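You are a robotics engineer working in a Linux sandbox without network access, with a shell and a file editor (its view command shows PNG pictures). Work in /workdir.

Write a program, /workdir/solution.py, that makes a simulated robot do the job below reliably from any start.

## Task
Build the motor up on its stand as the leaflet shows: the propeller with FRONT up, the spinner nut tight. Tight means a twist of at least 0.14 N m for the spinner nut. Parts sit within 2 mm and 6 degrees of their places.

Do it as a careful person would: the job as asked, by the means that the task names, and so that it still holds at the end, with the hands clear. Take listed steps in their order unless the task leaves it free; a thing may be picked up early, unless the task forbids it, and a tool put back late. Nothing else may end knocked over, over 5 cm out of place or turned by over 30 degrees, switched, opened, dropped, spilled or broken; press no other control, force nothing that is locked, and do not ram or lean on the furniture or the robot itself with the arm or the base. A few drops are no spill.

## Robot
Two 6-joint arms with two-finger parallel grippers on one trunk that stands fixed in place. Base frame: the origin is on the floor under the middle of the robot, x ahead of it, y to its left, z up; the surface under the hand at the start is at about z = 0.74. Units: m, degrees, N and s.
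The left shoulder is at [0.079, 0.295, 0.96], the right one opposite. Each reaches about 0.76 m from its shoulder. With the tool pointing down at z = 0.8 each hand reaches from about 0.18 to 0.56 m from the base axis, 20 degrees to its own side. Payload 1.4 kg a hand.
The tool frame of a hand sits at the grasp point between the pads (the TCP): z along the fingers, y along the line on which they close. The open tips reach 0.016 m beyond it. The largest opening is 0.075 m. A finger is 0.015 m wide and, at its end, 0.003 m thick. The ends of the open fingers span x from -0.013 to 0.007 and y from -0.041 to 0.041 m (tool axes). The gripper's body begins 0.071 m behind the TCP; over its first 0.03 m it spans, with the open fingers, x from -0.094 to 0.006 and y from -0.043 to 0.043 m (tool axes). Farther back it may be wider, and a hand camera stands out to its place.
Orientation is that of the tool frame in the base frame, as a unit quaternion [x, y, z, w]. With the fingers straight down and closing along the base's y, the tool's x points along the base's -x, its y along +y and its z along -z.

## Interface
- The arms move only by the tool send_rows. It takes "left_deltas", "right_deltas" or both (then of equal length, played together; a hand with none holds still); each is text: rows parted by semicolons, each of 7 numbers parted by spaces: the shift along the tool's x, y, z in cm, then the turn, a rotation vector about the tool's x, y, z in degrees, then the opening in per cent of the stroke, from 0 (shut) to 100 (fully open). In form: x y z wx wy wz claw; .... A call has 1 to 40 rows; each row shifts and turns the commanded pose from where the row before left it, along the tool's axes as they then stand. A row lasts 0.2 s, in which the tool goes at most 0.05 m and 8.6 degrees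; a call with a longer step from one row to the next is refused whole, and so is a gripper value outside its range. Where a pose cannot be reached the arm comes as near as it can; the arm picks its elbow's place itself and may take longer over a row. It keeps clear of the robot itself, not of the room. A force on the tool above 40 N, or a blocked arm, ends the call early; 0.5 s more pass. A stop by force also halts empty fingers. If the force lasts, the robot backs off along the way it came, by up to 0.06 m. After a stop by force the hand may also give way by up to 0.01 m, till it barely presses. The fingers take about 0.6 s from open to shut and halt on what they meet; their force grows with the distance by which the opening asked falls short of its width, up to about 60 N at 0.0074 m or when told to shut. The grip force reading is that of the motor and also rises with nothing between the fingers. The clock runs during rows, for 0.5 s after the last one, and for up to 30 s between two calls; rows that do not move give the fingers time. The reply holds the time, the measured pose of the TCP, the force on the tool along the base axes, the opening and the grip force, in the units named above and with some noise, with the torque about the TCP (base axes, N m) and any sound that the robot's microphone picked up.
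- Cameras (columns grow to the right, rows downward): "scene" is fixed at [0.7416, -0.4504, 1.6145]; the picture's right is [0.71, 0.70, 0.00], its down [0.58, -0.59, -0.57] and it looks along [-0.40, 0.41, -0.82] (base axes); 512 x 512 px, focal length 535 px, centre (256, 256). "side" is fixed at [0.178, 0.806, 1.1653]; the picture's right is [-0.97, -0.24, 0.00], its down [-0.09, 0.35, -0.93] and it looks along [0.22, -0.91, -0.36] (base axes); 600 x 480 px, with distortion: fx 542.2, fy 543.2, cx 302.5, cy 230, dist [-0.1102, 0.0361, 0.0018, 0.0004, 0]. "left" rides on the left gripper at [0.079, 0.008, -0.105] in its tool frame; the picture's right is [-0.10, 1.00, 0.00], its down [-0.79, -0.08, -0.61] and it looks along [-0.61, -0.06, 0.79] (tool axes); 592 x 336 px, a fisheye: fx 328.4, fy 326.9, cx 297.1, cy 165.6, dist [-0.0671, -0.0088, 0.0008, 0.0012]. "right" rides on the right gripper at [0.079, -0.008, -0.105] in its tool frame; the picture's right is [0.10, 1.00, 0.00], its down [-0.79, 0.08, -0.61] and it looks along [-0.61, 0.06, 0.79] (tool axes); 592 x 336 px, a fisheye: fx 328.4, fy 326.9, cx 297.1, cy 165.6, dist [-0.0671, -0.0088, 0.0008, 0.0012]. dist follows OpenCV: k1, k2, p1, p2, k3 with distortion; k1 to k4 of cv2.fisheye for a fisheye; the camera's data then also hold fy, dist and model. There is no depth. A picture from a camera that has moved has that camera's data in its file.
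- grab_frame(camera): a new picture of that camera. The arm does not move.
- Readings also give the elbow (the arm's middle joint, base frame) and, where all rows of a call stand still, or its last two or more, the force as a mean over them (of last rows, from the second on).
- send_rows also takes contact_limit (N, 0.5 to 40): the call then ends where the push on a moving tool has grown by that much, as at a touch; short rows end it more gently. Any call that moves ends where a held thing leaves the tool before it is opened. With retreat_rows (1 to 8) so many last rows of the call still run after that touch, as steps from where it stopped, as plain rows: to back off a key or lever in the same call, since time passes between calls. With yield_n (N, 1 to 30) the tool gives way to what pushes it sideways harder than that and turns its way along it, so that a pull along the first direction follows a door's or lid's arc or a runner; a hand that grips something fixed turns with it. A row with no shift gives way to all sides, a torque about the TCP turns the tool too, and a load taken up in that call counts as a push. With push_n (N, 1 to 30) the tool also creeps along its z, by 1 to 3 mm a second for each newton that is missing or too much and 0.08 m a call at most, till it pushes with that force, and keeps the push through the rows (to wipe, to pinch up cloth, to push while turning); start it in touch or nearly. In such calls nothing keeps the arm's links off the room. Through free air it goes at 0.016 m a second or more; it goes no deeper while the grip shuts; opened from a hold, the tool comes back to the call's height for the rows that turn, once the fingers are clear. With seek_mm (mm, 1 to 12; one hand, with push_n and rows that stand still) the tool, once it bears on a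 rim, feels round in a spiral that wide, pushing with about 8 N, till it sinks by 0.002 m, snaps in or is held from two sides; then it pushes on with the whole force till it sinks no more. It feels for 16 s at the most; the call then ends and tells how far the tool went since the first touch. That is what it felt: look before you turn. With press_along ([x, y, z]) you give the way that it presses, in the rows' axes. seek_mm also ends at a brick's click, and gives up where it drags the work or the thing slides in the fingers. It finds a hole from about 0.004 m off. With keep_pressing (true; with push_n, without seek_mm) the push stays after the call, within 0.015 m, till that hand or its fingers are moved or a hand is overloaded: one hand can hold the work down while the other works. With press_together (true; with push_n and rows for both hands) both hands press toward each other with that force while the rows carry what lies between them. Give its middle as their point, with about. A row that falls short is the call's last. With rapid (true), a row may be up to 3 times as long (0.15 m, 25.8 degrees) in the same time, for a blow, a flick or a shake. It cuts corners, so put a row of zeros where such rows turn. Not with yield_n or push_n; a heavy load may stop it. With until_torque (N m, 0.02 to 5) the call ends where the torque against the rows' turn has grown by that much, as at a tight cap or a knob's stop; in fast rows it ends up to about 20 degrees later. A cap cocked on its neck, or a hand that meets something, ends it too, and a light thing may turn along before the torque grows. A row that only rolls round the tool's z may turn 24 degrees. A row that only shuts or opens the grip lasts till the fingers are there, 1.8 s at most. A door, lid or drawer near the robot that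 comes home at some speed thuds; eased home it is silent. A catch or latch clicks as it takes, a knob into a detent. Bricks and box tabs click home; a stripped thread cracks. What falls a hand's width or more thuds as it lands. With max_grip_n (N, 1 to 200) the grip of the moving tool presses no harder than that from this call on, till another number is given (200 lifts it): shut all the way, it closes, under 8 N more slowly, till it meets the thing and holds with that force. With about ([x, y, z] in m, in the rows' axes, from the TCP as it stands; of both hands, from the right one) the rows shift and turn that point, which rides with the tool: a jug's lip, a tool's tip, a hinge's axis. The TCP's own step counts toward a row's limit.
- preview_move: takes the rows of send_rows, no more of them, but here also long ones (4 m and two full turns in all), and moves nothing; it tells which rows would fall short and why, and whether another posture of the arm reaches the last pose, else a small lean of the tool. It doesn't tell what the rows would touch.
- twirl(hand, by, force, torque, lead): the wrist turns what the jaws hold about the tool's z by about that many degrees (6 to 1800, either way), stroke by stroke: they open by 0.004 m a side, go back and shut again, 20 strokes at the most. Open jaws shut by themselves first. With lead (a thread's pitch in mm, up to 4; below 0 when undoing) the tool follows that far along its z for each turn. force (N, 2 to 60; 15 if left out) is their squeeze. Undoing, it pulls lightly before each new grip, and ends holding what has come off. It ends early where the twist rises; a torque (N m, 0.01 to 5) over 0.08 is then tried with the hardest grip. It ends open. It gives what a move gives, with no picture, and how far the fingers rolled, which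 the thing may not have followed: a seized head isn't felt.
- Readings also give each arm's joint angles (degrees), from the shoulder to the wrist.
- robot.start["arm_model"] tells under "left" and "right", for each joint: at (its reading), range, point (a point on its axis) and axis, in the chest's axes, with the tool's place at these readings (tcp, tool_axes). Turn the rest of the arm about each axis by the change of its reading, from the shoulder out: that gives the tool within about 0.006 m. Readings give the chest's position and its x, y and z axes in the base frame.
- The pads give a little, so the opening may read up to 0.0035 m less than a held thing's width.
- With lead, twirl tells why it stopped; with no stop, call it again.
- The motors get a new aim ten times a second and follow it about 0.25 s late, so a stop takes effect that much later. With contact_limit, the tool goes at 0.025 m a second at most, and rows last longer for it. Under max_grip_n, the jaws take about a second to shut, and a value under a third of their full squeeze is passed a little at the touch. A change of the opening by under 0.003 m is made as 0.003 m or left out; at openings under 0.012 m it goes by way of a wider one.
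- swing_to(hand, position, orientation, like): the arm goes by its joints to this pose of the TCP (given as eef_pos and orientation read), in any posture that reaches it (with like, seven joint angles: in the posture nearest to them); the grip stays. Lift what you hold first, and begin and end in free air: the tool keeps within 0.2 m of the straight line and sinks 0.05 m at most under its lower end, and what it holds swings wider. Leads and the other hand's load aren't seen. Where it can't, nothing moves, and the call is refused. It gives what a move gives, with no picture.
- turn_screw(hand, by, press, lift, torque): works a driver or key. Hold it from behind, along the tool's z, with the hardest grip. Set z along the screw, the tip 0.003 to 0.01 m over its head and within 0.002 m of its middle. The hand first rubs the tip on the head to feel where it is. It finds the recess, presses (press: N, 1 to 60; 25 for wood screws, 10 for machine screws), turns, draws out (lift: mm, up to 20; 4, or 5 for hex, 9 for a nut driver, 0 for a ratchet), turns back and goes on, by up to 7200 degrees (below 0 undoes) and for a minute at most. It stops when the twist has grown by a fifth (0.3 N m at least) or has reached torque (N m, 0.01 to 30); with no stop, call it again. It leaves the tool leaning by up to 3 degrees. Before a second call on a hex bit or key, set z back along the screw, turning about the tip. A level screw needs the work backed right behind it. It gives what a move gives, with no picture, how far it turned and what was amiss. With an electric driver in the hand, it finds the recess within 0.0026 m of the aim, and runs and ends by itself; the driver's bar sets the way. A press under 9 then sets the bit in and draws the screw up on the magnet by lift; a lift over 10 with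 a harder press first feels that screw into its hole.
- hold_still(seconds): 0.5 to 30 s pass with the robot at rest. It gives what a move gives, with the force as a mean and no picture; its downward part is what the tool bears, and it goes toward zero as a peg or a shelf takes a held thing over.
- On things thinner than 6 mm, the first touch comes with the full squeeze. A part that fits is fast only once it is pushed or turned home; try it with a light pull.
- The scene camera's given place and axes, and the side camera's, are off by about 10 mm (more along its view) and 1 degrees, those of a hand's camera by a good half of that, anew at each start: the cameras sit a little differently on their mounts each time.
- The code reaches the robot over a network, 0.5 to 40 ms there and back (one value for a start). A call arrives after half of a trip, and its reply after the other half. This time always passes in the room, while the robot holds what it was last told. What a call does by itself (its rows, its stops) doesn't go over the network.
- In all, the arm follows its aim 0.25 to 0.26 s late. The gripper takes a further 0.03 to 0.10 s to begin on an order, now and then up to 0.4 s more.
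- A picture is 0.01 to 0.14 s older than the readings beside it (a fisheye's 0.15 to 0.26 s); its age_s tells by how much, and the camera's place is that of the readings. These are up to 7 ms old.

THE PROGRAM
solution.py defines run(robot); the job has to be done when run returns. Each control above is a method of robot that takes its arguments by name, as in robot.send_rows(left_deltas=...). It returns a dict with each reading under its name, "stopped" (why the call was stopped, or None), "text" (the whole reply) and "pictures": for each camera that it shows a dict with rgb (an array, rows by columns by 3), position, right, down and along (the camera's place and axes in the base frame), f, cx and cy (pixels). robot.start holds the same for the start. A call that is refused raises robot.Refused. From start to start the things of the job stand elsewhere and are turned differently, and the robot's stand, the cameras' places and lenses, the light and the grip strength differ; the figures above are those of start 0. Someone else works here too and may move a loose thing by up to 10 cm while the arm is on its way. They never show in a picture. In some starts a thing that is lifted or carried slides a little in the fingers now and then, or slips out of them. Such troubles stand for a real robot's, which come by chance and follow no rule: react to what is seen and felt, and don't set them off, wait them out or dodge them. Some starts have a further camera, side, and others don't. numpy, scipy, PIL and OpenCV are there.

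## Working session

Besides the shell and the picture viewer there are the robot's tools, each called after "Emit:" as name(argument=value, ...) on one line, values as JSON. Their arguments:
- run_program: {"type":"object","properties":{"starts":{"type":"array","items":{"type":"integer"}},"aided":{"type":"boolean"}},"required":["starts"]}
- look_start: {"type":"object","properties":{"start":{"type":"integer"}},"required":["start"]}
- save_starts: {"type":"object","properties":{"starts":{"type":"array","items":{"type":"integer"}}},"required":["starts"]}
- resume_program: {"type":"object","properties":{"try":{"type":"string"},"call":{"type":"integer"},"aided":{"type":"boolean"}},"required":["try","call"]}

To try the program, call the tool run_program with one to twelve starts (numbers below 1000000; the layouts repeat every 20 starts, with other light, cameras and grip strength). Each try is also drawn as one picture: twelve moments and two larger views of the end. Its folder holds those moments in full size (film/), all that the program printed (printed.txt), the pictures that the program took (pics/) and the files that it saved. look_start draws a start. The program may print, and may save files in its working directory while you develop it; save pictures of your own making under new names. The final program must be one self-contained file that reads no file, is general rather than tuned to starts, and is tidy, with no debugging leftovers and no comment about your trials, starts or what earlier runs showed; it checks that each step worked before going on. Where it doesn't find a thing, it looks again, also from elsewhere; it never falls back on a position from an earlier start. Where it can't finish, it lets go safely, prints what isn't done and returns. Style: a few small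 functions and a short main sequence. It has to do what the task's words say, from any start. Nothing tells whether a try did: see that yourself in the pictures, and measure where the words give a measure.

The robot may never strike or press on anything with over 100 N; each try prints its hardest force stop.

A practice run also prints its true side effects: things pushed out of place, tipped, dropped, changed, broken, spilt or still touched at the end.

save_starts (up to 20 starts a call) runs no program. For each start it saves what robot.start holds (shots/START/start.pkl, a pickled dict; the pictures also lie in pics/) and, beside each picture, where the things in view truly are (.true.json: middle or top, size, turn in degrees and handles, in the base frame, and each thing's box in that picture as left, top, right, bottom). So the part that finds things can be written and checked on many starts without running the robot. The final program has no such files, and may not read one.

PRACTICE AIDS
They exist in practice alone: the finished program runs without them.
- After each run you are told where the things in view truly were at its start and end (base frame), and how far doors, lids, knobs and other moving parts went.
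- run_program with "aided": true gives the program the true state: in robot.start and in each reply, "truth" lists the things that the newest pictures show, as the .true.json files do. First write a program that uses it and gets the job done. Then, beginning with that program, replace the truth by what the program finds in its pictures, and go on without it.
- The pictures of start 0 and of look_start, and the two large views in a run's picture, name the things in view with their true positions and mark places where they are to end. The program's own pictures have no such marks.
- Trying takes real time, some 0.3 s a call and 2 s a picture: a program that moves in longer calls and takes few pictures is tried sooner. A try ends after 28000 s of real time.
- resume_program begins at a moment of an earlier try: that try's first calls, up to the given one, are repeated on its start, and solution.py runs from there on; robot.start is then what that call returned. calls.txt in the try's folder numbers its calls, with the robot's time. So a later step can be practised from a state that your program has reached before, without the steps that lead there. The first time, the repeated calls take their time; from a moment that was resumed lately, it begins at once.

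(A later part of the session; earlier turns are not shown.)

View /workdir/view/front28.png

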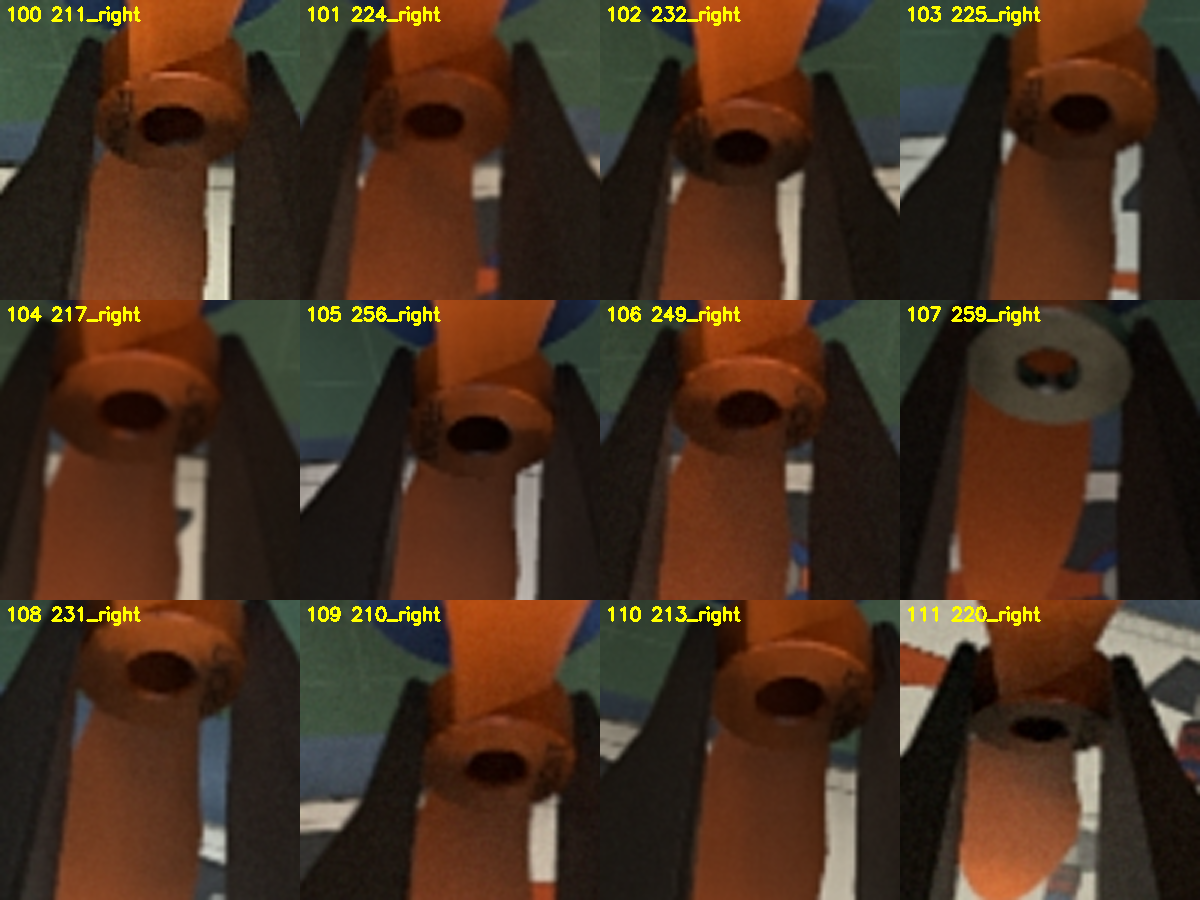

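```bash
cd /workdir && cat > dev/m28.py <<'E'
import glob, numpy as np, cv2
from PIL import Image
rows=[]
for s,lo,hi in ((107,190,245),(111,195,250)):
    fs=[f for f in sorted(glob.glob(f'runs/028_start{s}/pics/*right.png')) if lo<=int(f.split('/')[-1][:3])<=hi][:10]
    tiles=[]
    for f in fs:
        im=np.array(Image.open(f).convert('RGB')).astype(float)
        t=cv2.resize(np.clip(im[0:190,235:365]*1.6,0,255).astype(np.uint8),(260,380),interpolation=cv2.INTER_CUBIC)
        cv2.putText(t,f'{s} {f.split("/")[-1][:3]}',(5,372),0,0.6,(255,255,0),2); tiles.append(t)
    tiles+= [tiles[0]*0]*(10-len(tiles))
    rows+=[np.hstack(tiles[:5]),np.hstack(tiles[5:])]
Image.fromarray(np.vstack(rows)).save('view/front28b.png')
E
python3 dev/m28.py
```

```text
(no output)
```

View /workdir/view/front28b.png

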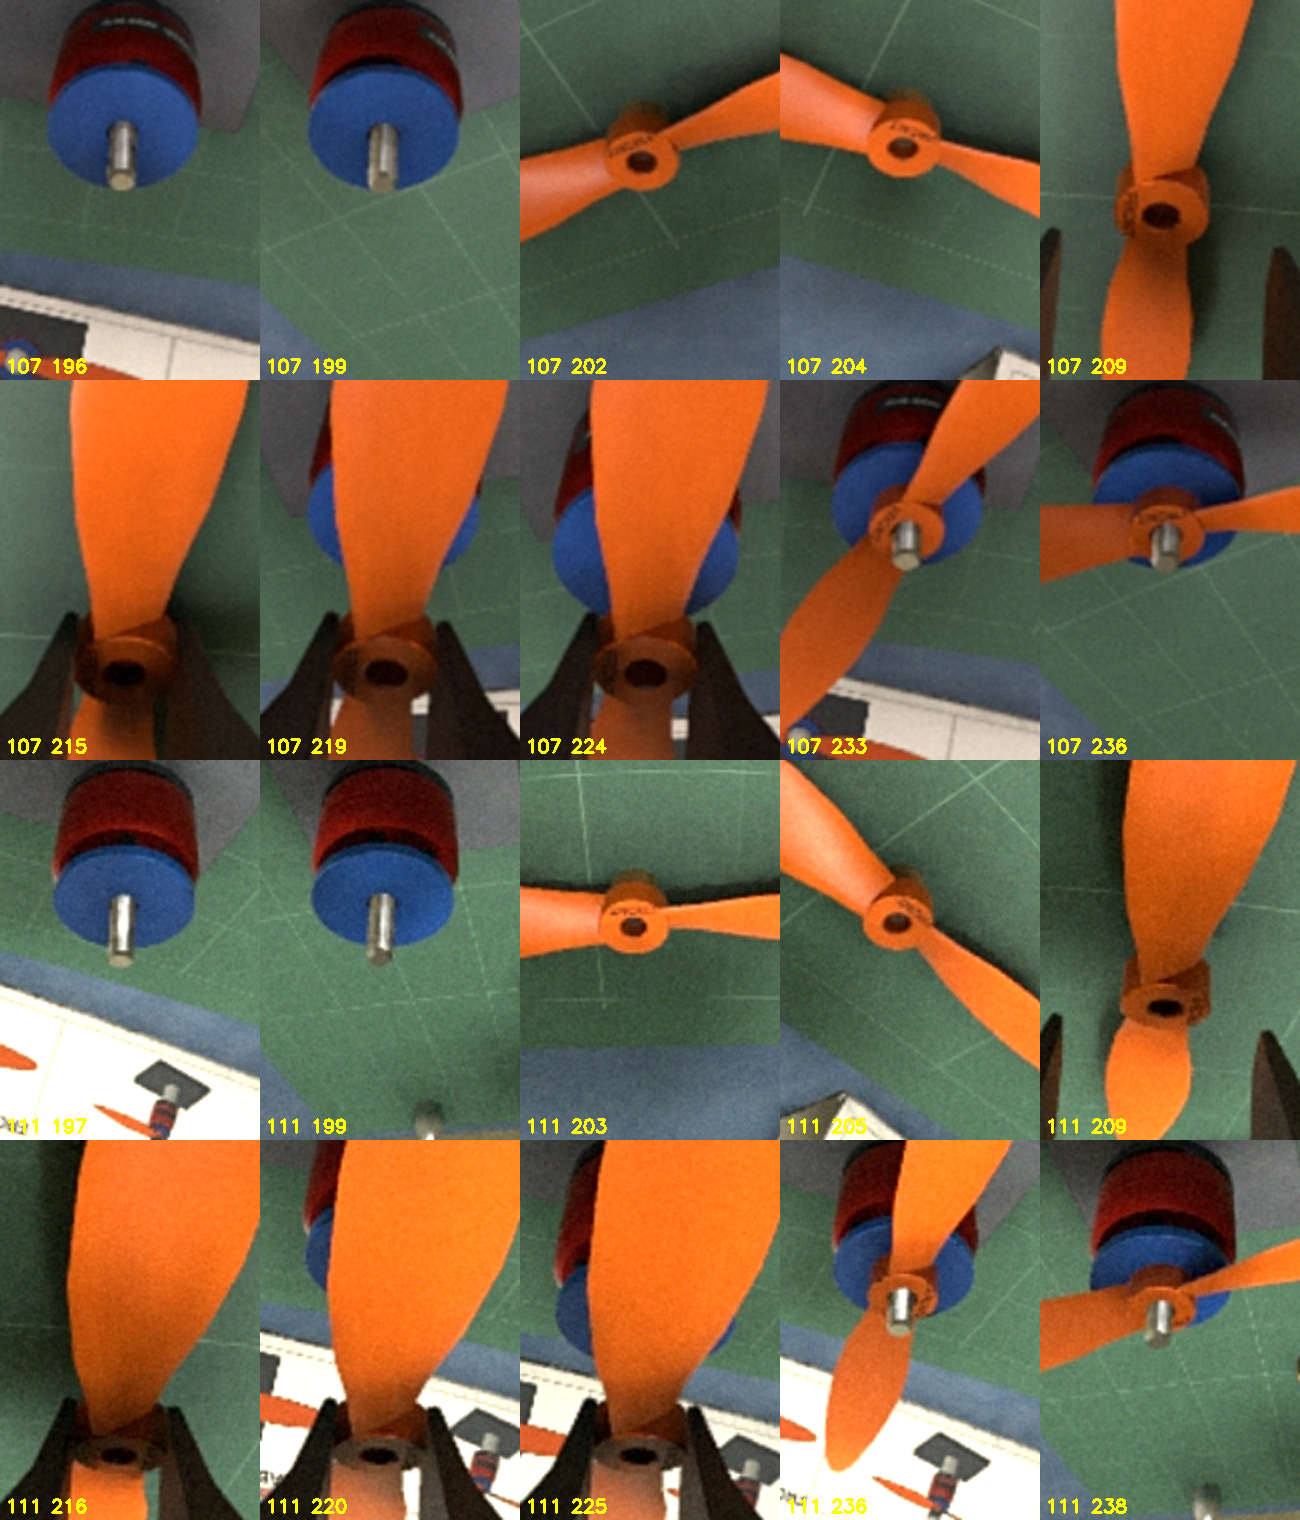

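Emit:
run_program(starts=[112,113,114,115,116,117,118,119], aided=false)

```text
start 112: the program ran to its end; ended at 1012 s after 425 calls; force stops 0; side effects: none; picture: runs/029_start112/film.png
truly, at the start (base frame, m): wound stator middle [0.485, 0.005, 0.763], turned 147.0 degrees; motor bell middle [0.483, 0.363, 0.781], turned 162.0 degrees; drive hub middle [0.328, 0.125, 0.768], turned -90.0 degrees; spinner backplate middle [0.328, -0.255, 0.766], turned -90.0 degrees; large propeller middle [0.453, -0.3, 0.769], turned -90.0 degrees; propeller washer middle [0.328, -0.335, 0.766], turned -90.0 degrees; spinner nut middle [0.443, 0.265, 0.77], turned -90.0 degrees; motor stand middle [0.368, -0.065, 0.794], turned -90.0 degrees; motor board middle [0.358, -0.065, 0.755], turned -90.0 degrees; motor leaflet middle [0.679, 0.036, 0.873], turned -91.0 degrees
truly, at the end (base frame, m): wound stator middle [0.368, -0.065, 0.821], turned 131.0 degrees; motor bell middle [0.368, -0.065, 0.844], turned 26.0 degrees; drive hub middle [0.368, -0.065, 0.845], turned -93.0 degrees; spinner backplate middle [0.368, -0.066, 0.851], turned -104.0 degrees; large propeller middle [0.368, -0.066, 0.859], turned -11.0 degrees; propeller washer middle [0.368, -0.065, 0.867], turned -45.0 degrees; spinner nut middle [0.368, -0.065, 0.887], turned -138.0 degrees; motor stand middle [0.368, -0.065, 0.794], turned -90.0 degrees; motor board middle [0.358, -0.065, 0.755], turned -90.0 degrees; trailing edge strip middle [0.58, -0.578, 0.755], turned 6.0 degrees; top spar middle [0.583, -0.63, 0.756], turned 0.0 degrees
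Done: the motor is built up and its nut is tight.

start 113: the program ran to its end; ended at 1090 s after 455 calls; force stops 0; side effects: none; picture: runs/029_start113/film.png
truly, at the start (base frame, m): wound stator middle [0.393, 0.38, 0.763], turned 22.0 degrees; motor bell middle [0.574, 0.342, 0.785], turned -164.0 degrees; drive hub middle [0.378, 0.175, 0.768], turned -90.0 degrees; spinner backplate middle [0.378, -0.205, 0.766], turned -90.0 degrees; large propeller middle [0.503, -0.25, 0.769], turned -90.0 degrees; propeller washer middle [0.378, -0.285, 0.766], turned -90.0 degrees; spinner nut middle [0.512, 0.359, 0.77], turned -153.0 degrees; motor stand middle [0.418, -0.015, 0.794], turned -90.0 degrees; motor board middle [0.408, -0.015, 0.755], turned -90.0 degrees
truly, at the end (base frame, m): wound stator middle [0.418, -0.015, 0.821], turned -32.0 degrees; motor bell middle [0.418, -0.015, 0.844], turned 151.0 degrees; drive hub middle [0.418, -0.015, 0.845], turned -109.0 degrees; spinner backplate middle [0.418, -0.015, 0.851], turned -68.0 degrees; large propeller middle [0.418, -0.015, 0.859], turned 179.0 degrees; propeller washer middle [0.418, -0.015, 0.867], turned -91.0 degrees; spinner nut middle [0.418, -0.015, 0.887], turned 158.0 degrees; motor stand middle [0.418, -0.015, 0.794], turned -90.0 degrees; motor board middle [0.408, -0.015, 0.755], turned -90.0 degrees; trailing edge strip middle [0.63, -0.528, 0.755], turned 6.0 degrees; top spar middle [0.633, -0.58, 0.756], turned 0.0 degrees
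Done: the motor is built up and its nut is tight.

start 114: the program ran to its end; ended at 1030 s after 433 calls; force stops 0; side effects: none; picture: runs/029_start114/film.png
truly, at the start (base frame, m): wound stator middle [0.495, 0.058, 0.763], turned -39.0 degrees; motor bell middle [0.341, 0.274, 0.785], turned 49.0 degrees; drive hub middle [0.328, 0.175, 0.768], turned -90.0 degrees; spinner backplate middle [0.328, -0.205, 0.766], turned -90.0 degrees; large propeller middle [0.453, -0.25, 0.769], turned -90.0 degrees; propeller washer middle [0.328, -0.285, 0.766], turned -90.0 degrees; spinner nut middle [0.455, 0.352, 0.77], turned 132.0 degrees; motor stand middle [0.368, -0.015, 0.794], turned -90.0 degrees; motor board middle [0.358, -0.015, 0.755], turned -90.0 degrees; motor leaflet middle [0.666, -0.102, 0.873], turned -87.0 degrees
truly, at the end (base frame, m): wound stator middle [0.368, -0.015, 0.821], turned -56.0 degrees; motor bell middle [0.368, -0.015, 0.844], turned 52.0 degrees; drive hub middle [0.368, -0.015, 0.845], turned -80.0 degrees; spinner backplate middle [0.368, -0.015, 0.851], turned -98.0 degrees; large propeller middle [0.368, -0.016, 0.859], turned 178.0 degrees; propeller washer middle [0.368, -0.015, 0.867], turned -143.0 degrees; spinner nut middle [0.368, -0.015, 0.887], turned 76.0 degrees; motor stand middle [0.368, -0.015, 0.794], turned -90.0 degrees; motor board middle [0.358, -0.015, 0.755], turned -90.0 degrees; trailing edge strip middle [0.58, -0.528, 0.755], turned 6.0 degrees; top spar middle [0.583, -0.58, 0.756], turned 0.0 degrees; leading edge dowel middle [0.583, -0.614, 0.756], turned 0.0 degrees; motor leaflet middle [0.666, -0.102, 0.873], turned -87.0 degrees
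Done: the motor is built up and its nut is tight.

start 115: the program ran to its end; ended at 1200 s after 509 calls; force stops 0; side effects: none; picture: runs/029_start115/film.png
truly, at the start (base frame, m): wound stator middle [0.495, 0.157, 0.763], turned -48.0 degrees; motor bell middle [0.519, -0.017, 0.785], turned -74.0 degrees; drive hub middle [0.378, 0.225, 0.768], turned -90.0 degrees; spinner backplate middle [0.378, -0.155, 0.766], turned -90.0 degrees; large propeller middle [0.503, -0.2, 0.769], turned -90.0 degrees; propeller washer middle [0.378, -0.235, 0.766], turned -90.0 degrees; spinner nut middle [0.493, 0.365, 0.77], turned -90.0 degrees; motor stand middle [0.418, 0.035, 0.794], turned -90.0 degrees; motor board middle [0.408, 0.035, 0.755], turned -90.0 degrees; trailing edge strip middle [0.63, -0.478, 0.755], turned 6.0 degrees; top spar middle [0.633, -0.53, 0.756], turned 0.0 degrees; leading edge dowel middle [0.633, -0.564, 0.756], turned 0.0 degrees; rear spar middle [0.632, -0.596, 0.757], turned 0.0 degrees
truly, at the end (base frame, m): wound stator middle [0.418, 0.035, 0.821], turned -66.0 degrees; motor bell middle [0.418, 0.035, 0.844], turned -64.0 degrees; drive hub middle [0.419, 0.036, 0.845], turned -114.0 degrees; spinner backplate middle [0.419, 0.036, 0.851], turned -72.0 degrees; large propeller middle [0.419, 0.036, 0.859], turned -174.0 degrees; propeller washer middle [0.419, 0.036, 0.867], turned -96.0 degrees; spinner nut middle [0.418, 0.035, 0.887], turned -140.0 degrees; motor stand middle [0.418, 0.035, 0.794], turned -90.0 degrees; motor board middle [0.408, 0.035, 0.755], turned -90.0 degrees; trailing edge strip middle [0.63, -0.478, 0.755], turned 6.0 degrees; top spar middle [0.633,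 -0.53, 0.756], turned 0.0 degrees; leading edge dowel middle [0.633, -0.564, 0.756], turned 0.0 degrees
With the bell: stopped in row 5 (right hand): the held thing left the tool; the commanded pose is now the measured one
With the spinner nut: stopped in row 14 (left hand): the held thing left the tool; the commanded pose is now the measured one
Done: the motor is built up and its nut is tight.

start 116: the program ran to its end; ended at 1645 s after 518 calls; force stops 0; side effects: none; picture: runs/029_start116/film.png
truly, at the start (base frame, m): wound stator middle [0.268, 0.342, 0.763], turned 119.0 degrees; motor bell middle [0.415, 0.296, 0.785], turned 50.0 degrees; drive hub middle [0.328, 0.225, 0.768], turned -90.0 degrees; spinner backplate middle [0.328, -0.155, 0.766], turned -90.0 degrees; large propeller middle [0.453, -0.2, 0.769], turned -90.0 degrees; propeller washer middle [0.328, -0.235, 0.766], turned -90.0 degrees; spinner nut middle [0.429, 0.386, 0.77], turned 47.0 degrees; trailing edge strip middle [0.58, -0.478, 0.755], turned 6.0 degrees; top spar middle [0.583, -0.53, 0.756], turned 0.0 degrees; leading edge dowel middle [0.583, -0.564, 0.756], turned 0.0 degrees; rear spar middle [0.581, -0.596, 0.757], turned 0.0 degrees; main spar middle [0.581, -0.628, 0.759], turned 0.0 degrees
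truly, at the end (base frame, m): wound stator middle [0.368, 0.035, 0.821], turned -10.0 degrees; motor bell middle [0.467, 0.222, 0.771], turned 131.0 degrees; drive hub middle [0.328, 0.225, 0.768], turned -90.0 degrees; spinner backplate middle [0.328, -0.155, 0.766], turned -90.0 degrees; large propeller middle [0.453, -0.2, 0.769], turned -90.0 degrees; propeller washer middle [0.328, -0.235, 0.766], turned -90.0 degrees; spinner nut middle [0.429, 0.386, 0.77], turned 47.0 degrees; trailing edge strip middle [0.58, -0.478, 0.755], turned 6.0 degrees; motor stand middle [0.368, 0.035, 0.794], turned -90.0 degrees; motor board middle [0.358, 0.035, 0.755], turned -90.0 degrees; top spar middle [0.583, -0.53, 0.756], turned 0.0 degrees; leading edge dowel middle [0.583, -0.564, 0.756], turned 0.0 degrees; rear spar middle [0.581, -0.596, 0.757], turned 0.0 degrees; main spar middle [0.581, -0.628, 0.759], turned 0.0 degrees
With the bell: stopped in row 10 (left hand): the held thing left the tool; the commanded pose is now the measured one
With the bell: not found: bell
With the bell: not found: bell
With the bell: not found: bell
With the bell: not found: bell
With the bell: not found: bell
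Not done: the bell could not be seated. Parts not fitted: bell, drive hub, backplate, propeller, washer, spinner nut. The nut is not tight.

start 117: the program ran to its end; ended at 1016 s after 428 calls; force stops 0; side effects: none; picture: runs/029_start117/film.png
truly, at the start (base frame, m): wound stator middle [0.456, 0.041, 0.763], turned 126.0 degrees; motor bell middle [0.499, 0.299, 0.785], turned -26.0 degrees; drive hub middle [0.328, 0.125, 0.768], turned -90.0 degrees; spinner backplate middle [0.328, -0.255, 0.766], turned -90.0 degrees; large propeller middle [0.453, -0.3, 0.769], turned -90.0 degrees; propeller washer middle [0.328, -0.335, 0.766], turned -90.0 degrees; spinner nut middle [0.428, 0.233, 0.77], turned -17.0 degrees; motor stand middle [0.368, -0.065, 0.794], turned -90.0 degrees; motor board middle [0.358, -0.065, 0.755], turned -90.0 degrees; trailing edge strip middle [0.58, -0.578, 0.755], turned 6.0 degrees; top spar middle [0.583, -0.63, 0.756], turned 0.0 degrees; leading edge dowel middle [0.583, -0.664, 0.756], turned 0.0 degrees; rear spar middle [0.582, -0.696, 0.757], turned 0.0 degrees
truly, at the end (base frame, m): wound stator middle [0.368, -0.065, 0.821], turned 109.0 degrees; motor bell middle [0.368, -0.065, 0.844], turned -78.0 degrees; drive hub middle [0.368, -0.064, 0.845], turned -94.0 degrees; spinner backplate middle [0.368, -0.065, 0.851], turned -109.0 degrees; large propeller middle [0.367, -0.065, 0.859], turned 171.0 degrees; propeller washer middle [0.367, -0.065, 0.867], turned -46.0 degrees; spinner nut middle [0.368, -0.065, 0.887], turned -60.0 degrees; motor stand middle [0.368, -0.065, 0.794], turned -90.0 degrees; motor board middle [0.358, -0.065, 0.755], turned -90.0 degrees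; trailing edge strip middle [0.58, -0.578, 0.755], turned 6.0 degrees; top spar middle [0.583, -0.63, 0.756], turned 0.0 degrees; motor leaflet middle [0.695, -0.151, 0.873], turned -85.0 degrees
Done: the motor is built up and its nut is tight.

start 118: the program ran to its end; ended at 1004 s after 415 calls; force stops 0; side effects: none; picture: runs/029_start118/film.png
truly, at the start (base frame, m): wound stator middle [0.298, 0.146, 0.763], turned -117.0 degrees; motor bell middle [0.476, 0.212, 0.785], turned -40.0 degrees; drive hub middle [0.378, 0.225, 0.768], turned -90.0 degrees; spinner backplate middle [0.378, -0.155, 0.766], turned -90.0 degrees; large propeller middle [0.503, -0.2, 0.769], turned -90.0 degrees; propeller washer middle [0.378, -0.235, 0.766], turned -90.0 degrees; spinner nut middle [0.49, 0.397, 0.77], turned -105.0 degrees; motor stand middle [0.418, 0.035, 0.794], turned -90.0 degrees; motor board middle [0.408, 0.035, 0.755], turned -90.0 degrees
truly, at the end (base frame, m): wound stator middle [0.418, 0.035, 0.821], turned -90.0 degrees; motor bell middle [0.418, 0.035, 0.844], turned -65.0 degrees; drive hub middle [0.418, 0.035, 0.845], turned -114.0 degrees; spinner backplate middle [0.418, 0.035, 0.851], turned -70.0 degrees; large propeller middle [0.418, 0.036, 0.859], turned -173.0 degrees; propeller washer middle [0.418, 0.035, 0.867], turned -93.0 degrees; spinner nut middle [0.418, 0.035, 0.887], turned -155.0 degrees; motor stand middle [0.418, 0.035, 0.794], turned -90.0 degrees; motor board middle [0.408, 0.035, 0.755], turned -90.0 degrees; trailing edge strip middle [0.63, -0.478, 0.755], turned 6.0 degrees; top spar middle [0.633, -0.53, 0.756], turned 0.0 degrees; leading edge dowel middle [0.633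, -0.564, 0.756], turned 0.0 degrees
Done: the motor is built up and its nut is tight.

start 119: the program ran to its end; ended at 1212 s after 489 calls; force stops 0; side effects: none; picture: runs/029_start119/film.png
truly, at the start (base frame, m): wound stator middle [0.375, 0.248, 0.763], turned 52.0 degrees; motor bell middle [0.449, 0.12, 0.785], turned 18.0 degrees; drive hub middle [0.378, 0.075, 0.768], turned -90.0 degrees; spinner backplate middle [0.378, -0.305, 0.766], turned -90.0 degrees; large propeller middle [0.503, -0.35, 0.769], turned -90.0 degrees; propeller washer middle [0.378, -0.385, 0.766], turned -90.0 degrees; spinner nut middle [0.493, 0.215, 0.77], turned -90.0 degrees; motor stand middle [0.418, -0.115, 0.794], turned -90.0 degrees; motor board middle [0.408, -0.115, 0.755], turned -90.0 degrees
truly, at the end (base frame, m): wound stator middle [0.418, -0.116, 0.821], turned 11.0 degrees; motor bell middle [0.419, -0.116, 0.844], turned -26.0 degrees; drive hub middle [0.419, -0.116, 0.845], turned -104.0 degrees; spinner backplate middle [0.419, -0.117, 0.851], turned -62.0 degrees; large propeller middle [0.418, -0.117, 0.859], turned -16.0 degrees; propeller washer middle [0.418, -0.117, 0.867], turned -91.0 degrees; spinner nut middle [0.419, -0.116, 0.887], turned -129.0 degrees; motor stand middle [0.419, -0.116, 0.794], turned -90.0 degrees; motor board middle [0.408, -0.115, 0.755], turned -90.0 degrees
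truly, parts that move: spares box inner wall turns from 90 (shut) to 0 (open) degrees: -0 at the start, -0 to -0 on the way, -0 at the end; spares box wall top turns from 90 (shut) to 0 (open) degrees: -0 at the start, -0 to -0 on the way, -0 at the end; spares box right front ear turns from 90 (shut) to 0 (open) degrees: -0 at the start, -0 to -0 on the way, -0 at the end
With the bell: it has moved
Done: the motor is built up and its nut is tight.
```

View /workdir/runs/029_start116/film.png

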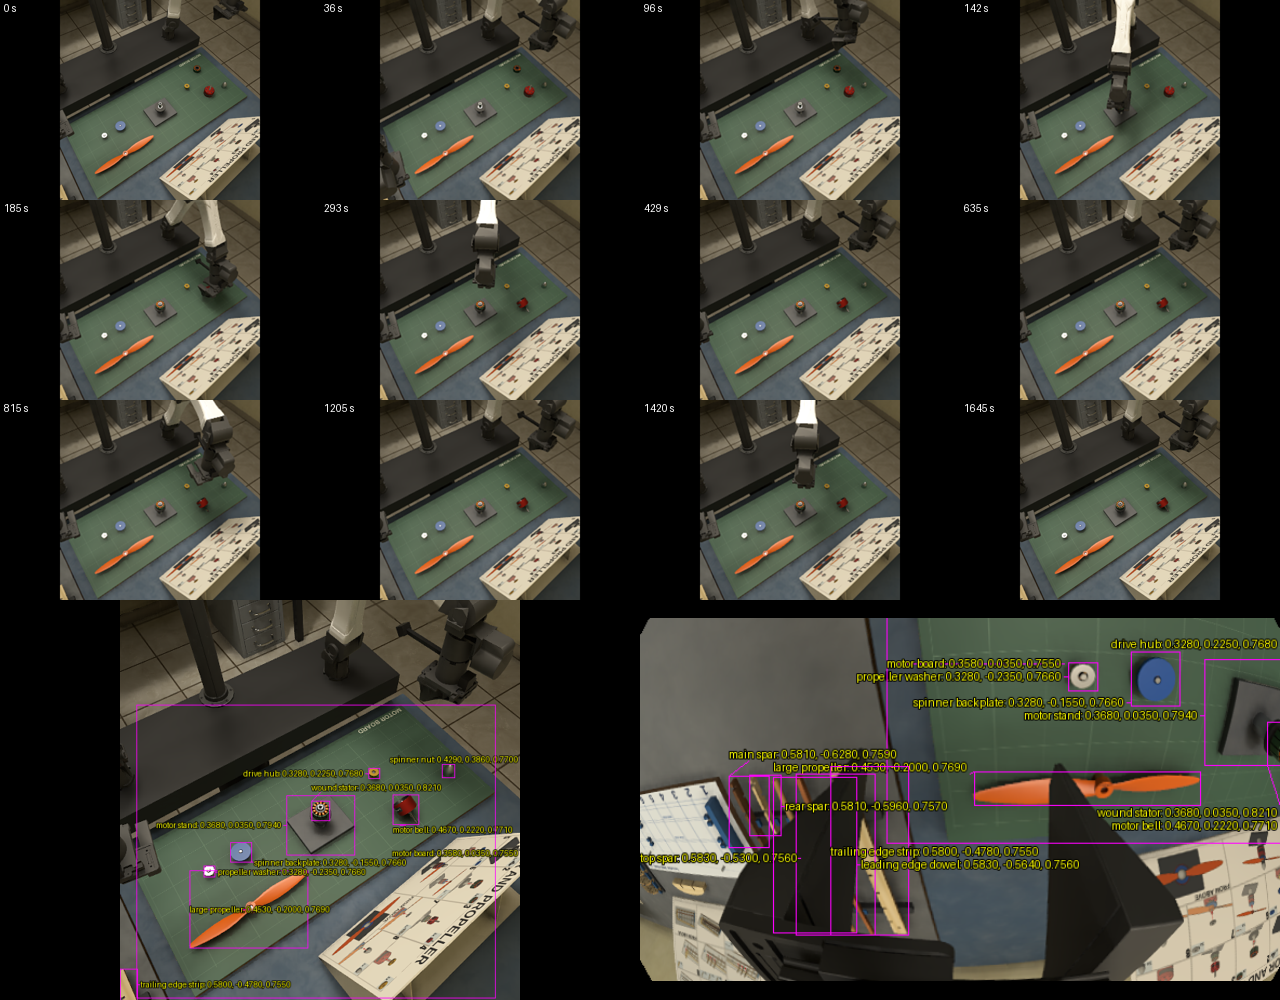

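```bash
cd /workdir && cp -r src src_029 && ls runs/029_start116/pics/*.png | xargs -n1 basename | tr '\n' ' ' | cut -c1-1200; echo; sed -n 60,110p runs/029_start116/calls.txt | cut -c1-200; cat src/debug.py; cat dev/build.sh; cat dev/q6.py; cat dev/p7.py
```

```text
000_left.png 000_right.png 000_scene.png 000_side.png 003_left.png 005_right.png 008_left.png 010_left.png 012_left.png 015_left.png 018_left.png 022_right.png 024_right.png 027_right.png 029_right.png 032_right.png 036_right.png 038_right.png 043_left.png 046_left.png 052_left.png 055_left.png 061_left.png 065_left.png 076_left.png 078_left.png 082_left.png 084_left.png 089_left.png 095_left.png 107_left.png 109_left.png 112_left.png 115_left.png 119_left.png 121_left.png 125_left.png 127_left.png 130_left.png 132_left.png 134_left.png 136_left.png 138_left.png 142_right.png 144_right.png 146_right.png 148_right.png 150_right.png 154_left.png 156_left.png 158_left.png 160_left.png 162_left.png 166_right.png 168_right.png 170_right.png 172_right.png 174_right.png 178_left.png 180_left.png 182_left.png 184_left.png 186_left.png 190_right.png 192_right.png 194_right.png 196_right.png 198_right.png 206_right.png 208_right.png 212_left.png 214_left.png 218_left.png 220_left.png 223_left.png 225_left.png 227_left.png 229_left.png 231_left.png 234_right.png 236_right.png 238_right.png 240_right.png 243_right.png 247_left.png 249_left.png 251_left.png 253_left.png 255_left.png 258_right.p

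60 152.6 s send_rows
61 152.6 s grab_frame
62 157.1 s send_rows
63 159.2 s send_rows
64 159.2 s grab_frame
65 162.0 s send_rows
66 162.0 s grab_frame
67 175.6 s preview_move
68 178.3 s send_rows
69 181.3 s send_rows
70 181.3 s grab_frame
71 185.2 s send_rows
72 187.9 s send_rows
73 190.6 s send_rows
74 192.3 s send_rows
75 192.3 s grab_frame
76 194.1 s send_rows
77 197.2 s send_rows
78 198.3 s send_rows
79 201.1 s send_rows
80 202.3 s send_rows
81 203.9 s send_rows
82 205.0 s send_rows
83 207.5 s send_rows
84 209.4 s send_rows
85 209.4 s grab_frame
86 212.2 s send_rows
87 212.2 s grab_frame
88 217.1 s send_rows
89 219.2 s send_rows
90 219.2 s grab_frame
91 222.0 s send_rows
92 222.0 s grab_frame
93 235.2 s send_rows
94 237.3 s send_rows
95 237.3 s grab_frame
96 240.2 s send_rows
97 240.2 s grab_frame
98 273.3 s send_rows
99 275.2 s send_rows
100 275.2 s grab_frame
101 278.0 s send_rows
102 278.0 s grab_frame
103 293.4 s send_rows
104 293.4 s grab_frame
105 295.4 s send_rows
106 295.4 s grab_frame
107 298.0 s send_rows
108 298.0 s grab_frame
109 300.2 s send_rows
110 300.2 s grab_frame
import pickle, time, sys  #DBG
np.set_printoptions(precision=2, suppress=True, linewidth=200)  #DBG
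KEPT, TRUTH, LOGF, FITS = [], {}, [], []  #DBG
def log(*a):  #DBG
    if not LOGF: LOGF.append(open('log.txt', 'w'))  #DBG
    print(*[round(float(x), 3) if isinstance(x, (float, np.floating)) else x for x in a], file=LOGF[0], flush=True)  #DBG
def mmdeg(d): return np.r_[d[:3] * 1e3, np.degrees(d[3:])]  #DBG
def note_truth(r):  #DBG
    for t in r.get('truth', []): TRUTH[t['name']] = t  #DBG
def keep(view, arm):  #DBG
    view.index = len(KEPT); log('  view', view.index)  #DBG
    KEPT.append(dict(rgb=view.rgb.astype(np.uint8), pose=view.pose, focal=view.focal, centre=view.centre, lens=view.lens, grippers=view.grippers, on_grid=view.on_grid, side=arm.side, mount=arm.mount, motors=arm.joints, truth=dict(TRUTH), t=arm.reply['t']))  #DBG
def log_move(arm, n, options):  #DBG
    r, s = arm.reply, arm.side  #DBG
    extra = [l for l in r['text'].split('\n') if not l.startswith(('t:', 'left_', 'right_', 'chest', 'left joints', 'right joints'))]  #DBG
    log('  t', r['t'], s[0], n, sys._getframe(2).f_code.co_name, options or '', 'at', arm.tool[:3, 3] * 1e3, 'err', mmdeg(difference(arm.tool, arm.tool_at(arm.aim))), 'F', r.get(s + '_mean force', r[s + '_wrist_force']), 'M', r[s + '_ft_torque'], 'w', arm.width * 1e3, r[s + '_finger_force'], extra or '')  #DBG
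NAMES = {'stand': 'motor stand', 'stator': 'wound stator', 'bell': 'motor bell', 'drive hub': 'drive hub', 'backplate': 'spinner backplate', 'propeller': 'large propeller', 'washer': 'propeller washer', 'spinner nut': 'spinner nut'}  #DBG
ARMS = []  #DBG
def true_place(shape):  #DBG
    if NAMES[shape.name] not in TRUTH or 'motor board' not in TRUTH: return None  #DBG
    t, b = TRUTH[NAMES[shape.name]], np.array(TRUTH['motor board']['centre'][:2])  #DBG
    drift = (ARMS[0].tool - ARMS[0].chain.forward(ARMS[0].joints)[0])[:2, 3]  #DBG
    return np.r_[np.array(t['centre'][:2]) + np.round((b + drift) / GRID) * GRID - b, t['foot_top_z'][0] - .752], t['tilt'], t['yaw']  #DBG
def log_fit(tag, shape, views, where, fit):  #DBG
    FITS.append((tag, shape.name, [v.index for v in views], where, fit))  #DBG
    t = true_place(shape)  #DBG
    log(' FIT', tag, shape.name, [v.index for v in views], (where[:3, 3] * 1e3).round(1), 'tilt', np.degrees(where[:2, 2]).round(), 'fit', fit, *(('ERR', ((where[:3, 3] - t[0]) * 1e3).round(1), 'true tilt', t[1], 'yaw', t[2]) if t else ()))  #DBG
def dump():  #DBG
    for k in KEPT: k['rgb'] = cv2.imencode('.png', k['rgb'])[1]  #DBG
    pickle.dump((KEPT, FITS), open('views.pkl', 'wb'))  #DBG
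def test_drop(bench, step): pass  #DBG
#!/bin/sh
cd /workdir/src && cat a_vision.py debug.py b_arm.py "$@" > ../solution.py && python3 -m py_compile ../solution.py
"""full first survey: merit of the true candidate / best false one, per part"""
import sys; sys.path.insert(0,'/workdir/dev')
from q4 import *
real=S.candidates
for run in sys.argv[1:]:
    views,loose,true=case(run); loose[NUT]=pose(np.r_[true,0]); found={}; line=[]
    for sh in sorted(SH.values(),key=lambda s:-s.patch[0]):
        A=[]
        def spy(*a):
            for w,m in real(*a): A.append((np.linalg.norm((sh.middle(w)-sh.middle(loose[sh]))[:2])<.015,m)); yield w,m
        S.candidates=spy
        w=find(sh,views,vacant(sh,found),enough=.35)
        if w is not None: found[sh]=w
        bad='' if w is not None and np.linalg.norm((w-loose[sh])[:3,3])<.003 else '!!'
        line.append(f"{sh.name[-4:]}{bad} {max([m for t,m in A if t],default=0):.2f}/{max([m for t,m in A if not t],default=0):.2f}".replace('0.','.'))
    print(run[-7:],*line,flush=True)
"""offline replay of surveys + pinpoints with the built solution"""
import sys,time,pickle,glob; sys.path.insert(0,'/workdir')
import solution as S
from solution import *
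SH={s.name:s for s in (STAND,STATOR,BELL,HUB,BACKPLATE,PROPELLER,WASHER,NUT)}
def load(run):
    K,F=pickle.load(open(f'/workdir/runs/{run}/views.pkl','rb')); vs=[]
    for i,k in enumerate(K):
        v=View.__new__(View); v.__dict__.update(k); v.rgb=(v.rgb if v.rgb.ndim==3 else cv2.imdecode(v.rgb,1)).astype(np.float32); v.index=i; vs.append(v)
    return vs,F
S.log_fit=lambda *a:None
def err(sh,w,v,off):
    T=v.truth[NAMES[sh.name]]; tp=np.r_[np.array(T['centre'][:2])+off,T['centre'][2]-.752]
    return ((apply(w,UP*sh.top/2)-tp)*1e3).round().astype(int), T['tilt']
def vacant(sh,loose):
    b=Bench.__new__(Bench); b.built={}; b.laid_out={}
    return b.vacant(sh,loose)
tl=lambda w:round(np.degrees(np.arccos(w[2,2].clip(-1,1))))
if __name__=='__main__':
  mode=sys.argv[1]
  for spec in sys.argv[2:]:
    run,_,first=spec.partition(':'); vs,F=load(run); first=int(first or 4)
    stand=[w for t,n,i,w,f in F if n=='stand'][0]; off=stand[:2,3]-vs[11].truth['motor stand']['centre'][:2]
    if mode=='survey':
        found={}; line=[]; t0=time.time(); views=vs[first:first+8]
        for sh in sorted(SH.values(),key=lambda s:-s.patch[0]):
            if sh is not STAND and views[-1].truth[NAMES[sh.name]]['foot_top_z'][0]>.79: continue
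            w=stand if first>4 and sh is STAND else find(sh,views,vacant(sh,found),enough=.35)
            if w is None: line.append(sh.name+' NONE'); continue
            found[sh]=w; e,tt=err(sh,w,views[-1],off)
            if np.abs(e).max()>4 or tt>5: line.append(f'{sh.name} {e} tilt {tl(w)}/{tt}')
        print(spec,*line,f'{time.time()-t0:.0f}s',flush=True)
    else:
        for tag,name,idx,w,f in F:
            if tag!='locate' or mode not in name: continue
            sh=SH[name]; views=[vs[i] for i in idx]; L={}; A=[]
            S.log_fit=lambda t,s,v,w,f: (L.__setitem__(t,(w,f)),t=='find' and A.append((round(merit(f,len(v)),2),tl(w)>40,round(sh.middle(w)[2]*1e3))))
            t0=time.time(); r=pinpoint(sh,views,around(w[:3,3],.04)&vacant(sh,{STAND:stand}))
            B={}
            for m,l,z in A: B[l,z]=max(B.get((l,z),0),m)
            print(run[:3]+run[9:],idx[0],'None' if r is None else (*err(sh,r,views[-1],off),tl(r)),' '.join(f"{'L' if l else 'U'}{z}:{m}" for (l,z),m in B.items()),*[L[k][1].round(2) for k in ('locate','leaning') if k in L],f'{time.time()-t0:.0f}s',flush=True)
```

```bash
cd /workdir && ls src dev && for f in src/z_*.py; do echo "== $f"; head -c 1800 $f; done | head -c 7000; python3 - <<'E'
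import numpy as np
from PIL import Image
fs=['112_left','115_left','119_left','121_left','125_left','127_left','132_left','134_left']
ims=[np.array(Image.open(f'/workdir/runs/029_start116/pics/{f}.png').convert('RGB')) for f in fs]
Image.fromarray(np.vstack([np.hstack(ims[i:i+2]) for i in range(0,8,2)])).save('/workdir/view/b116.png')
E
```

```text
dev:
base0.py
base1.py
big.py
build.sh
cam0.py
dbg.py
final.sh
fing.py
fit0.py
fits.py
grid0.py
kin0.py
lint.py
m2.py
m28.py
m3.py
mont.py
moved.py
n1.py
n2.py
n3.py
n4.py
n5.py
n6.py
n7.py
n8.py
p1.py
p2.py
p3.py
p4.py
p5.py
p6.py
p7.py
p8.py
plot.py
prof.py
prof2.py
q1.py
q2.py
q3.py
q4.py
q5.py
q6.py
reach.py
seg.sh
startposes.pkl
sum.sh
t1.py
t10.py
t11.py
t12.py
t2.py
t3.py
t4.py
t5.py
t6.py
t7.py
t8.py
t9.py
v4.pkl

src:
a_vision.py
b_arm.py
c_job.py
debug.py
x1.py
x2.py
x3.py
x4.py
x5.py
x6.py
x7.py
x8.py
x9.py
y0.py
y1.py
z_drop.py
z_edge.py
z_safe.py
== src/z_drop.py


AHEAD = {'spinner nut': [4.5]}
DROPPED = set()
def test_drop(arm, step):
    if step.shape in (STATOR, BELL) or step.shape in DROPPED: return
    DROPPED.add(step.shape)
    arm.move(moved(arm.tool, UP * 0.035), speed=0.04)
    arm.grip(arm.width + 0.012)
    arm.held = None
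    arm.look()
    raise Trouble('test drop')
def tighten(bench): pass
_run = run
def run(robot):
    try: _run(robot)
    except Exception:
        dump(); raise
== src/z_edge.py


DROPPED = set()
def test_drop(bench, step):
    shape, arm = step.shape, bench.busy
    if shape not in (STATOR, BELL, NUT) or shape in DROPPED: return
    DROPPED.add(shape)
    rng = np.random.default_rng(int(abs(arm.robot.start['left_eef_pos'][0]) * 1e4) + len(DROPPED))
    b = np.array(TRUTH['motor board']['centre'][:2]); c = np.round((b + bench.left.drift[:2]) / GRID) * GRID
    p = arm.part[:2, 3].copy()
    mode = rng.choice(['table', 'edge']) if shape is not NUT else rng.choice(['edge', 'edge', 'tip', 'tip', 'table'])
    over = {'table': shape.radius + 0.002, 'edge': 0.004, 'tip': 0}[mode]
    options = [np.array([p[0], c[1] + 0.41 + over]), np.array([c[0] + 0.18 + over, p[1]])]
    if c[0] > 0.43: options.append(np.array([c[0] - 0.18 - over, p[1]]))
    options = [q for q in options if all(np.linalg.norm(q - w[:2, 3]) > 0.07 for s, w in bench.loose.items() if s is not shape)]
    q = min(options, key=lambda q: np.linalg.norm(q - p))
    if np.linalg.norm(q - p) > 0.15:
        if shape is not NUT: return
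        mode = 'tip'
    if mode == 'tip':
        goal = moved(arm.part, [0.02, -0.03, 0.010], UP * np.radians(rng.uniform(-100, 100)))
        goal = moved(goal, turn=goal[:3, 1] * np.radians(-50))
        if not arm.reaches(arm.holding(goal)):
            goal = moved(arm.part, [0.02, -0.03, 0.010], UP * np.radians(rng.choice([-100, 100])))
            goal = moved(goal, turn=goal[:3, 1] * np.radians(-50))
    else:
        goal = moved(arm.part, np.r_[q - p, -0.008 if mode == 'table' else 0.003])
    log('TEST', shape.name, mode, p * 1e3, goal[:3, 3] * 1e3)
    arm.move(moved(arm.tool, UP * 0.09), speed=0.06)
    arm.move(arm.holding(moved(goal, UP * 0.09)), arm.holding(moved(goal, UP * 0.03)))
    arm.settle(arm.holding(moved(goal, UP * 0.015)), tries=2== src/z_safe.py


_run = run
def run(robot):
    try: _run(robot)
    except Exception:
        dump(); raise
```

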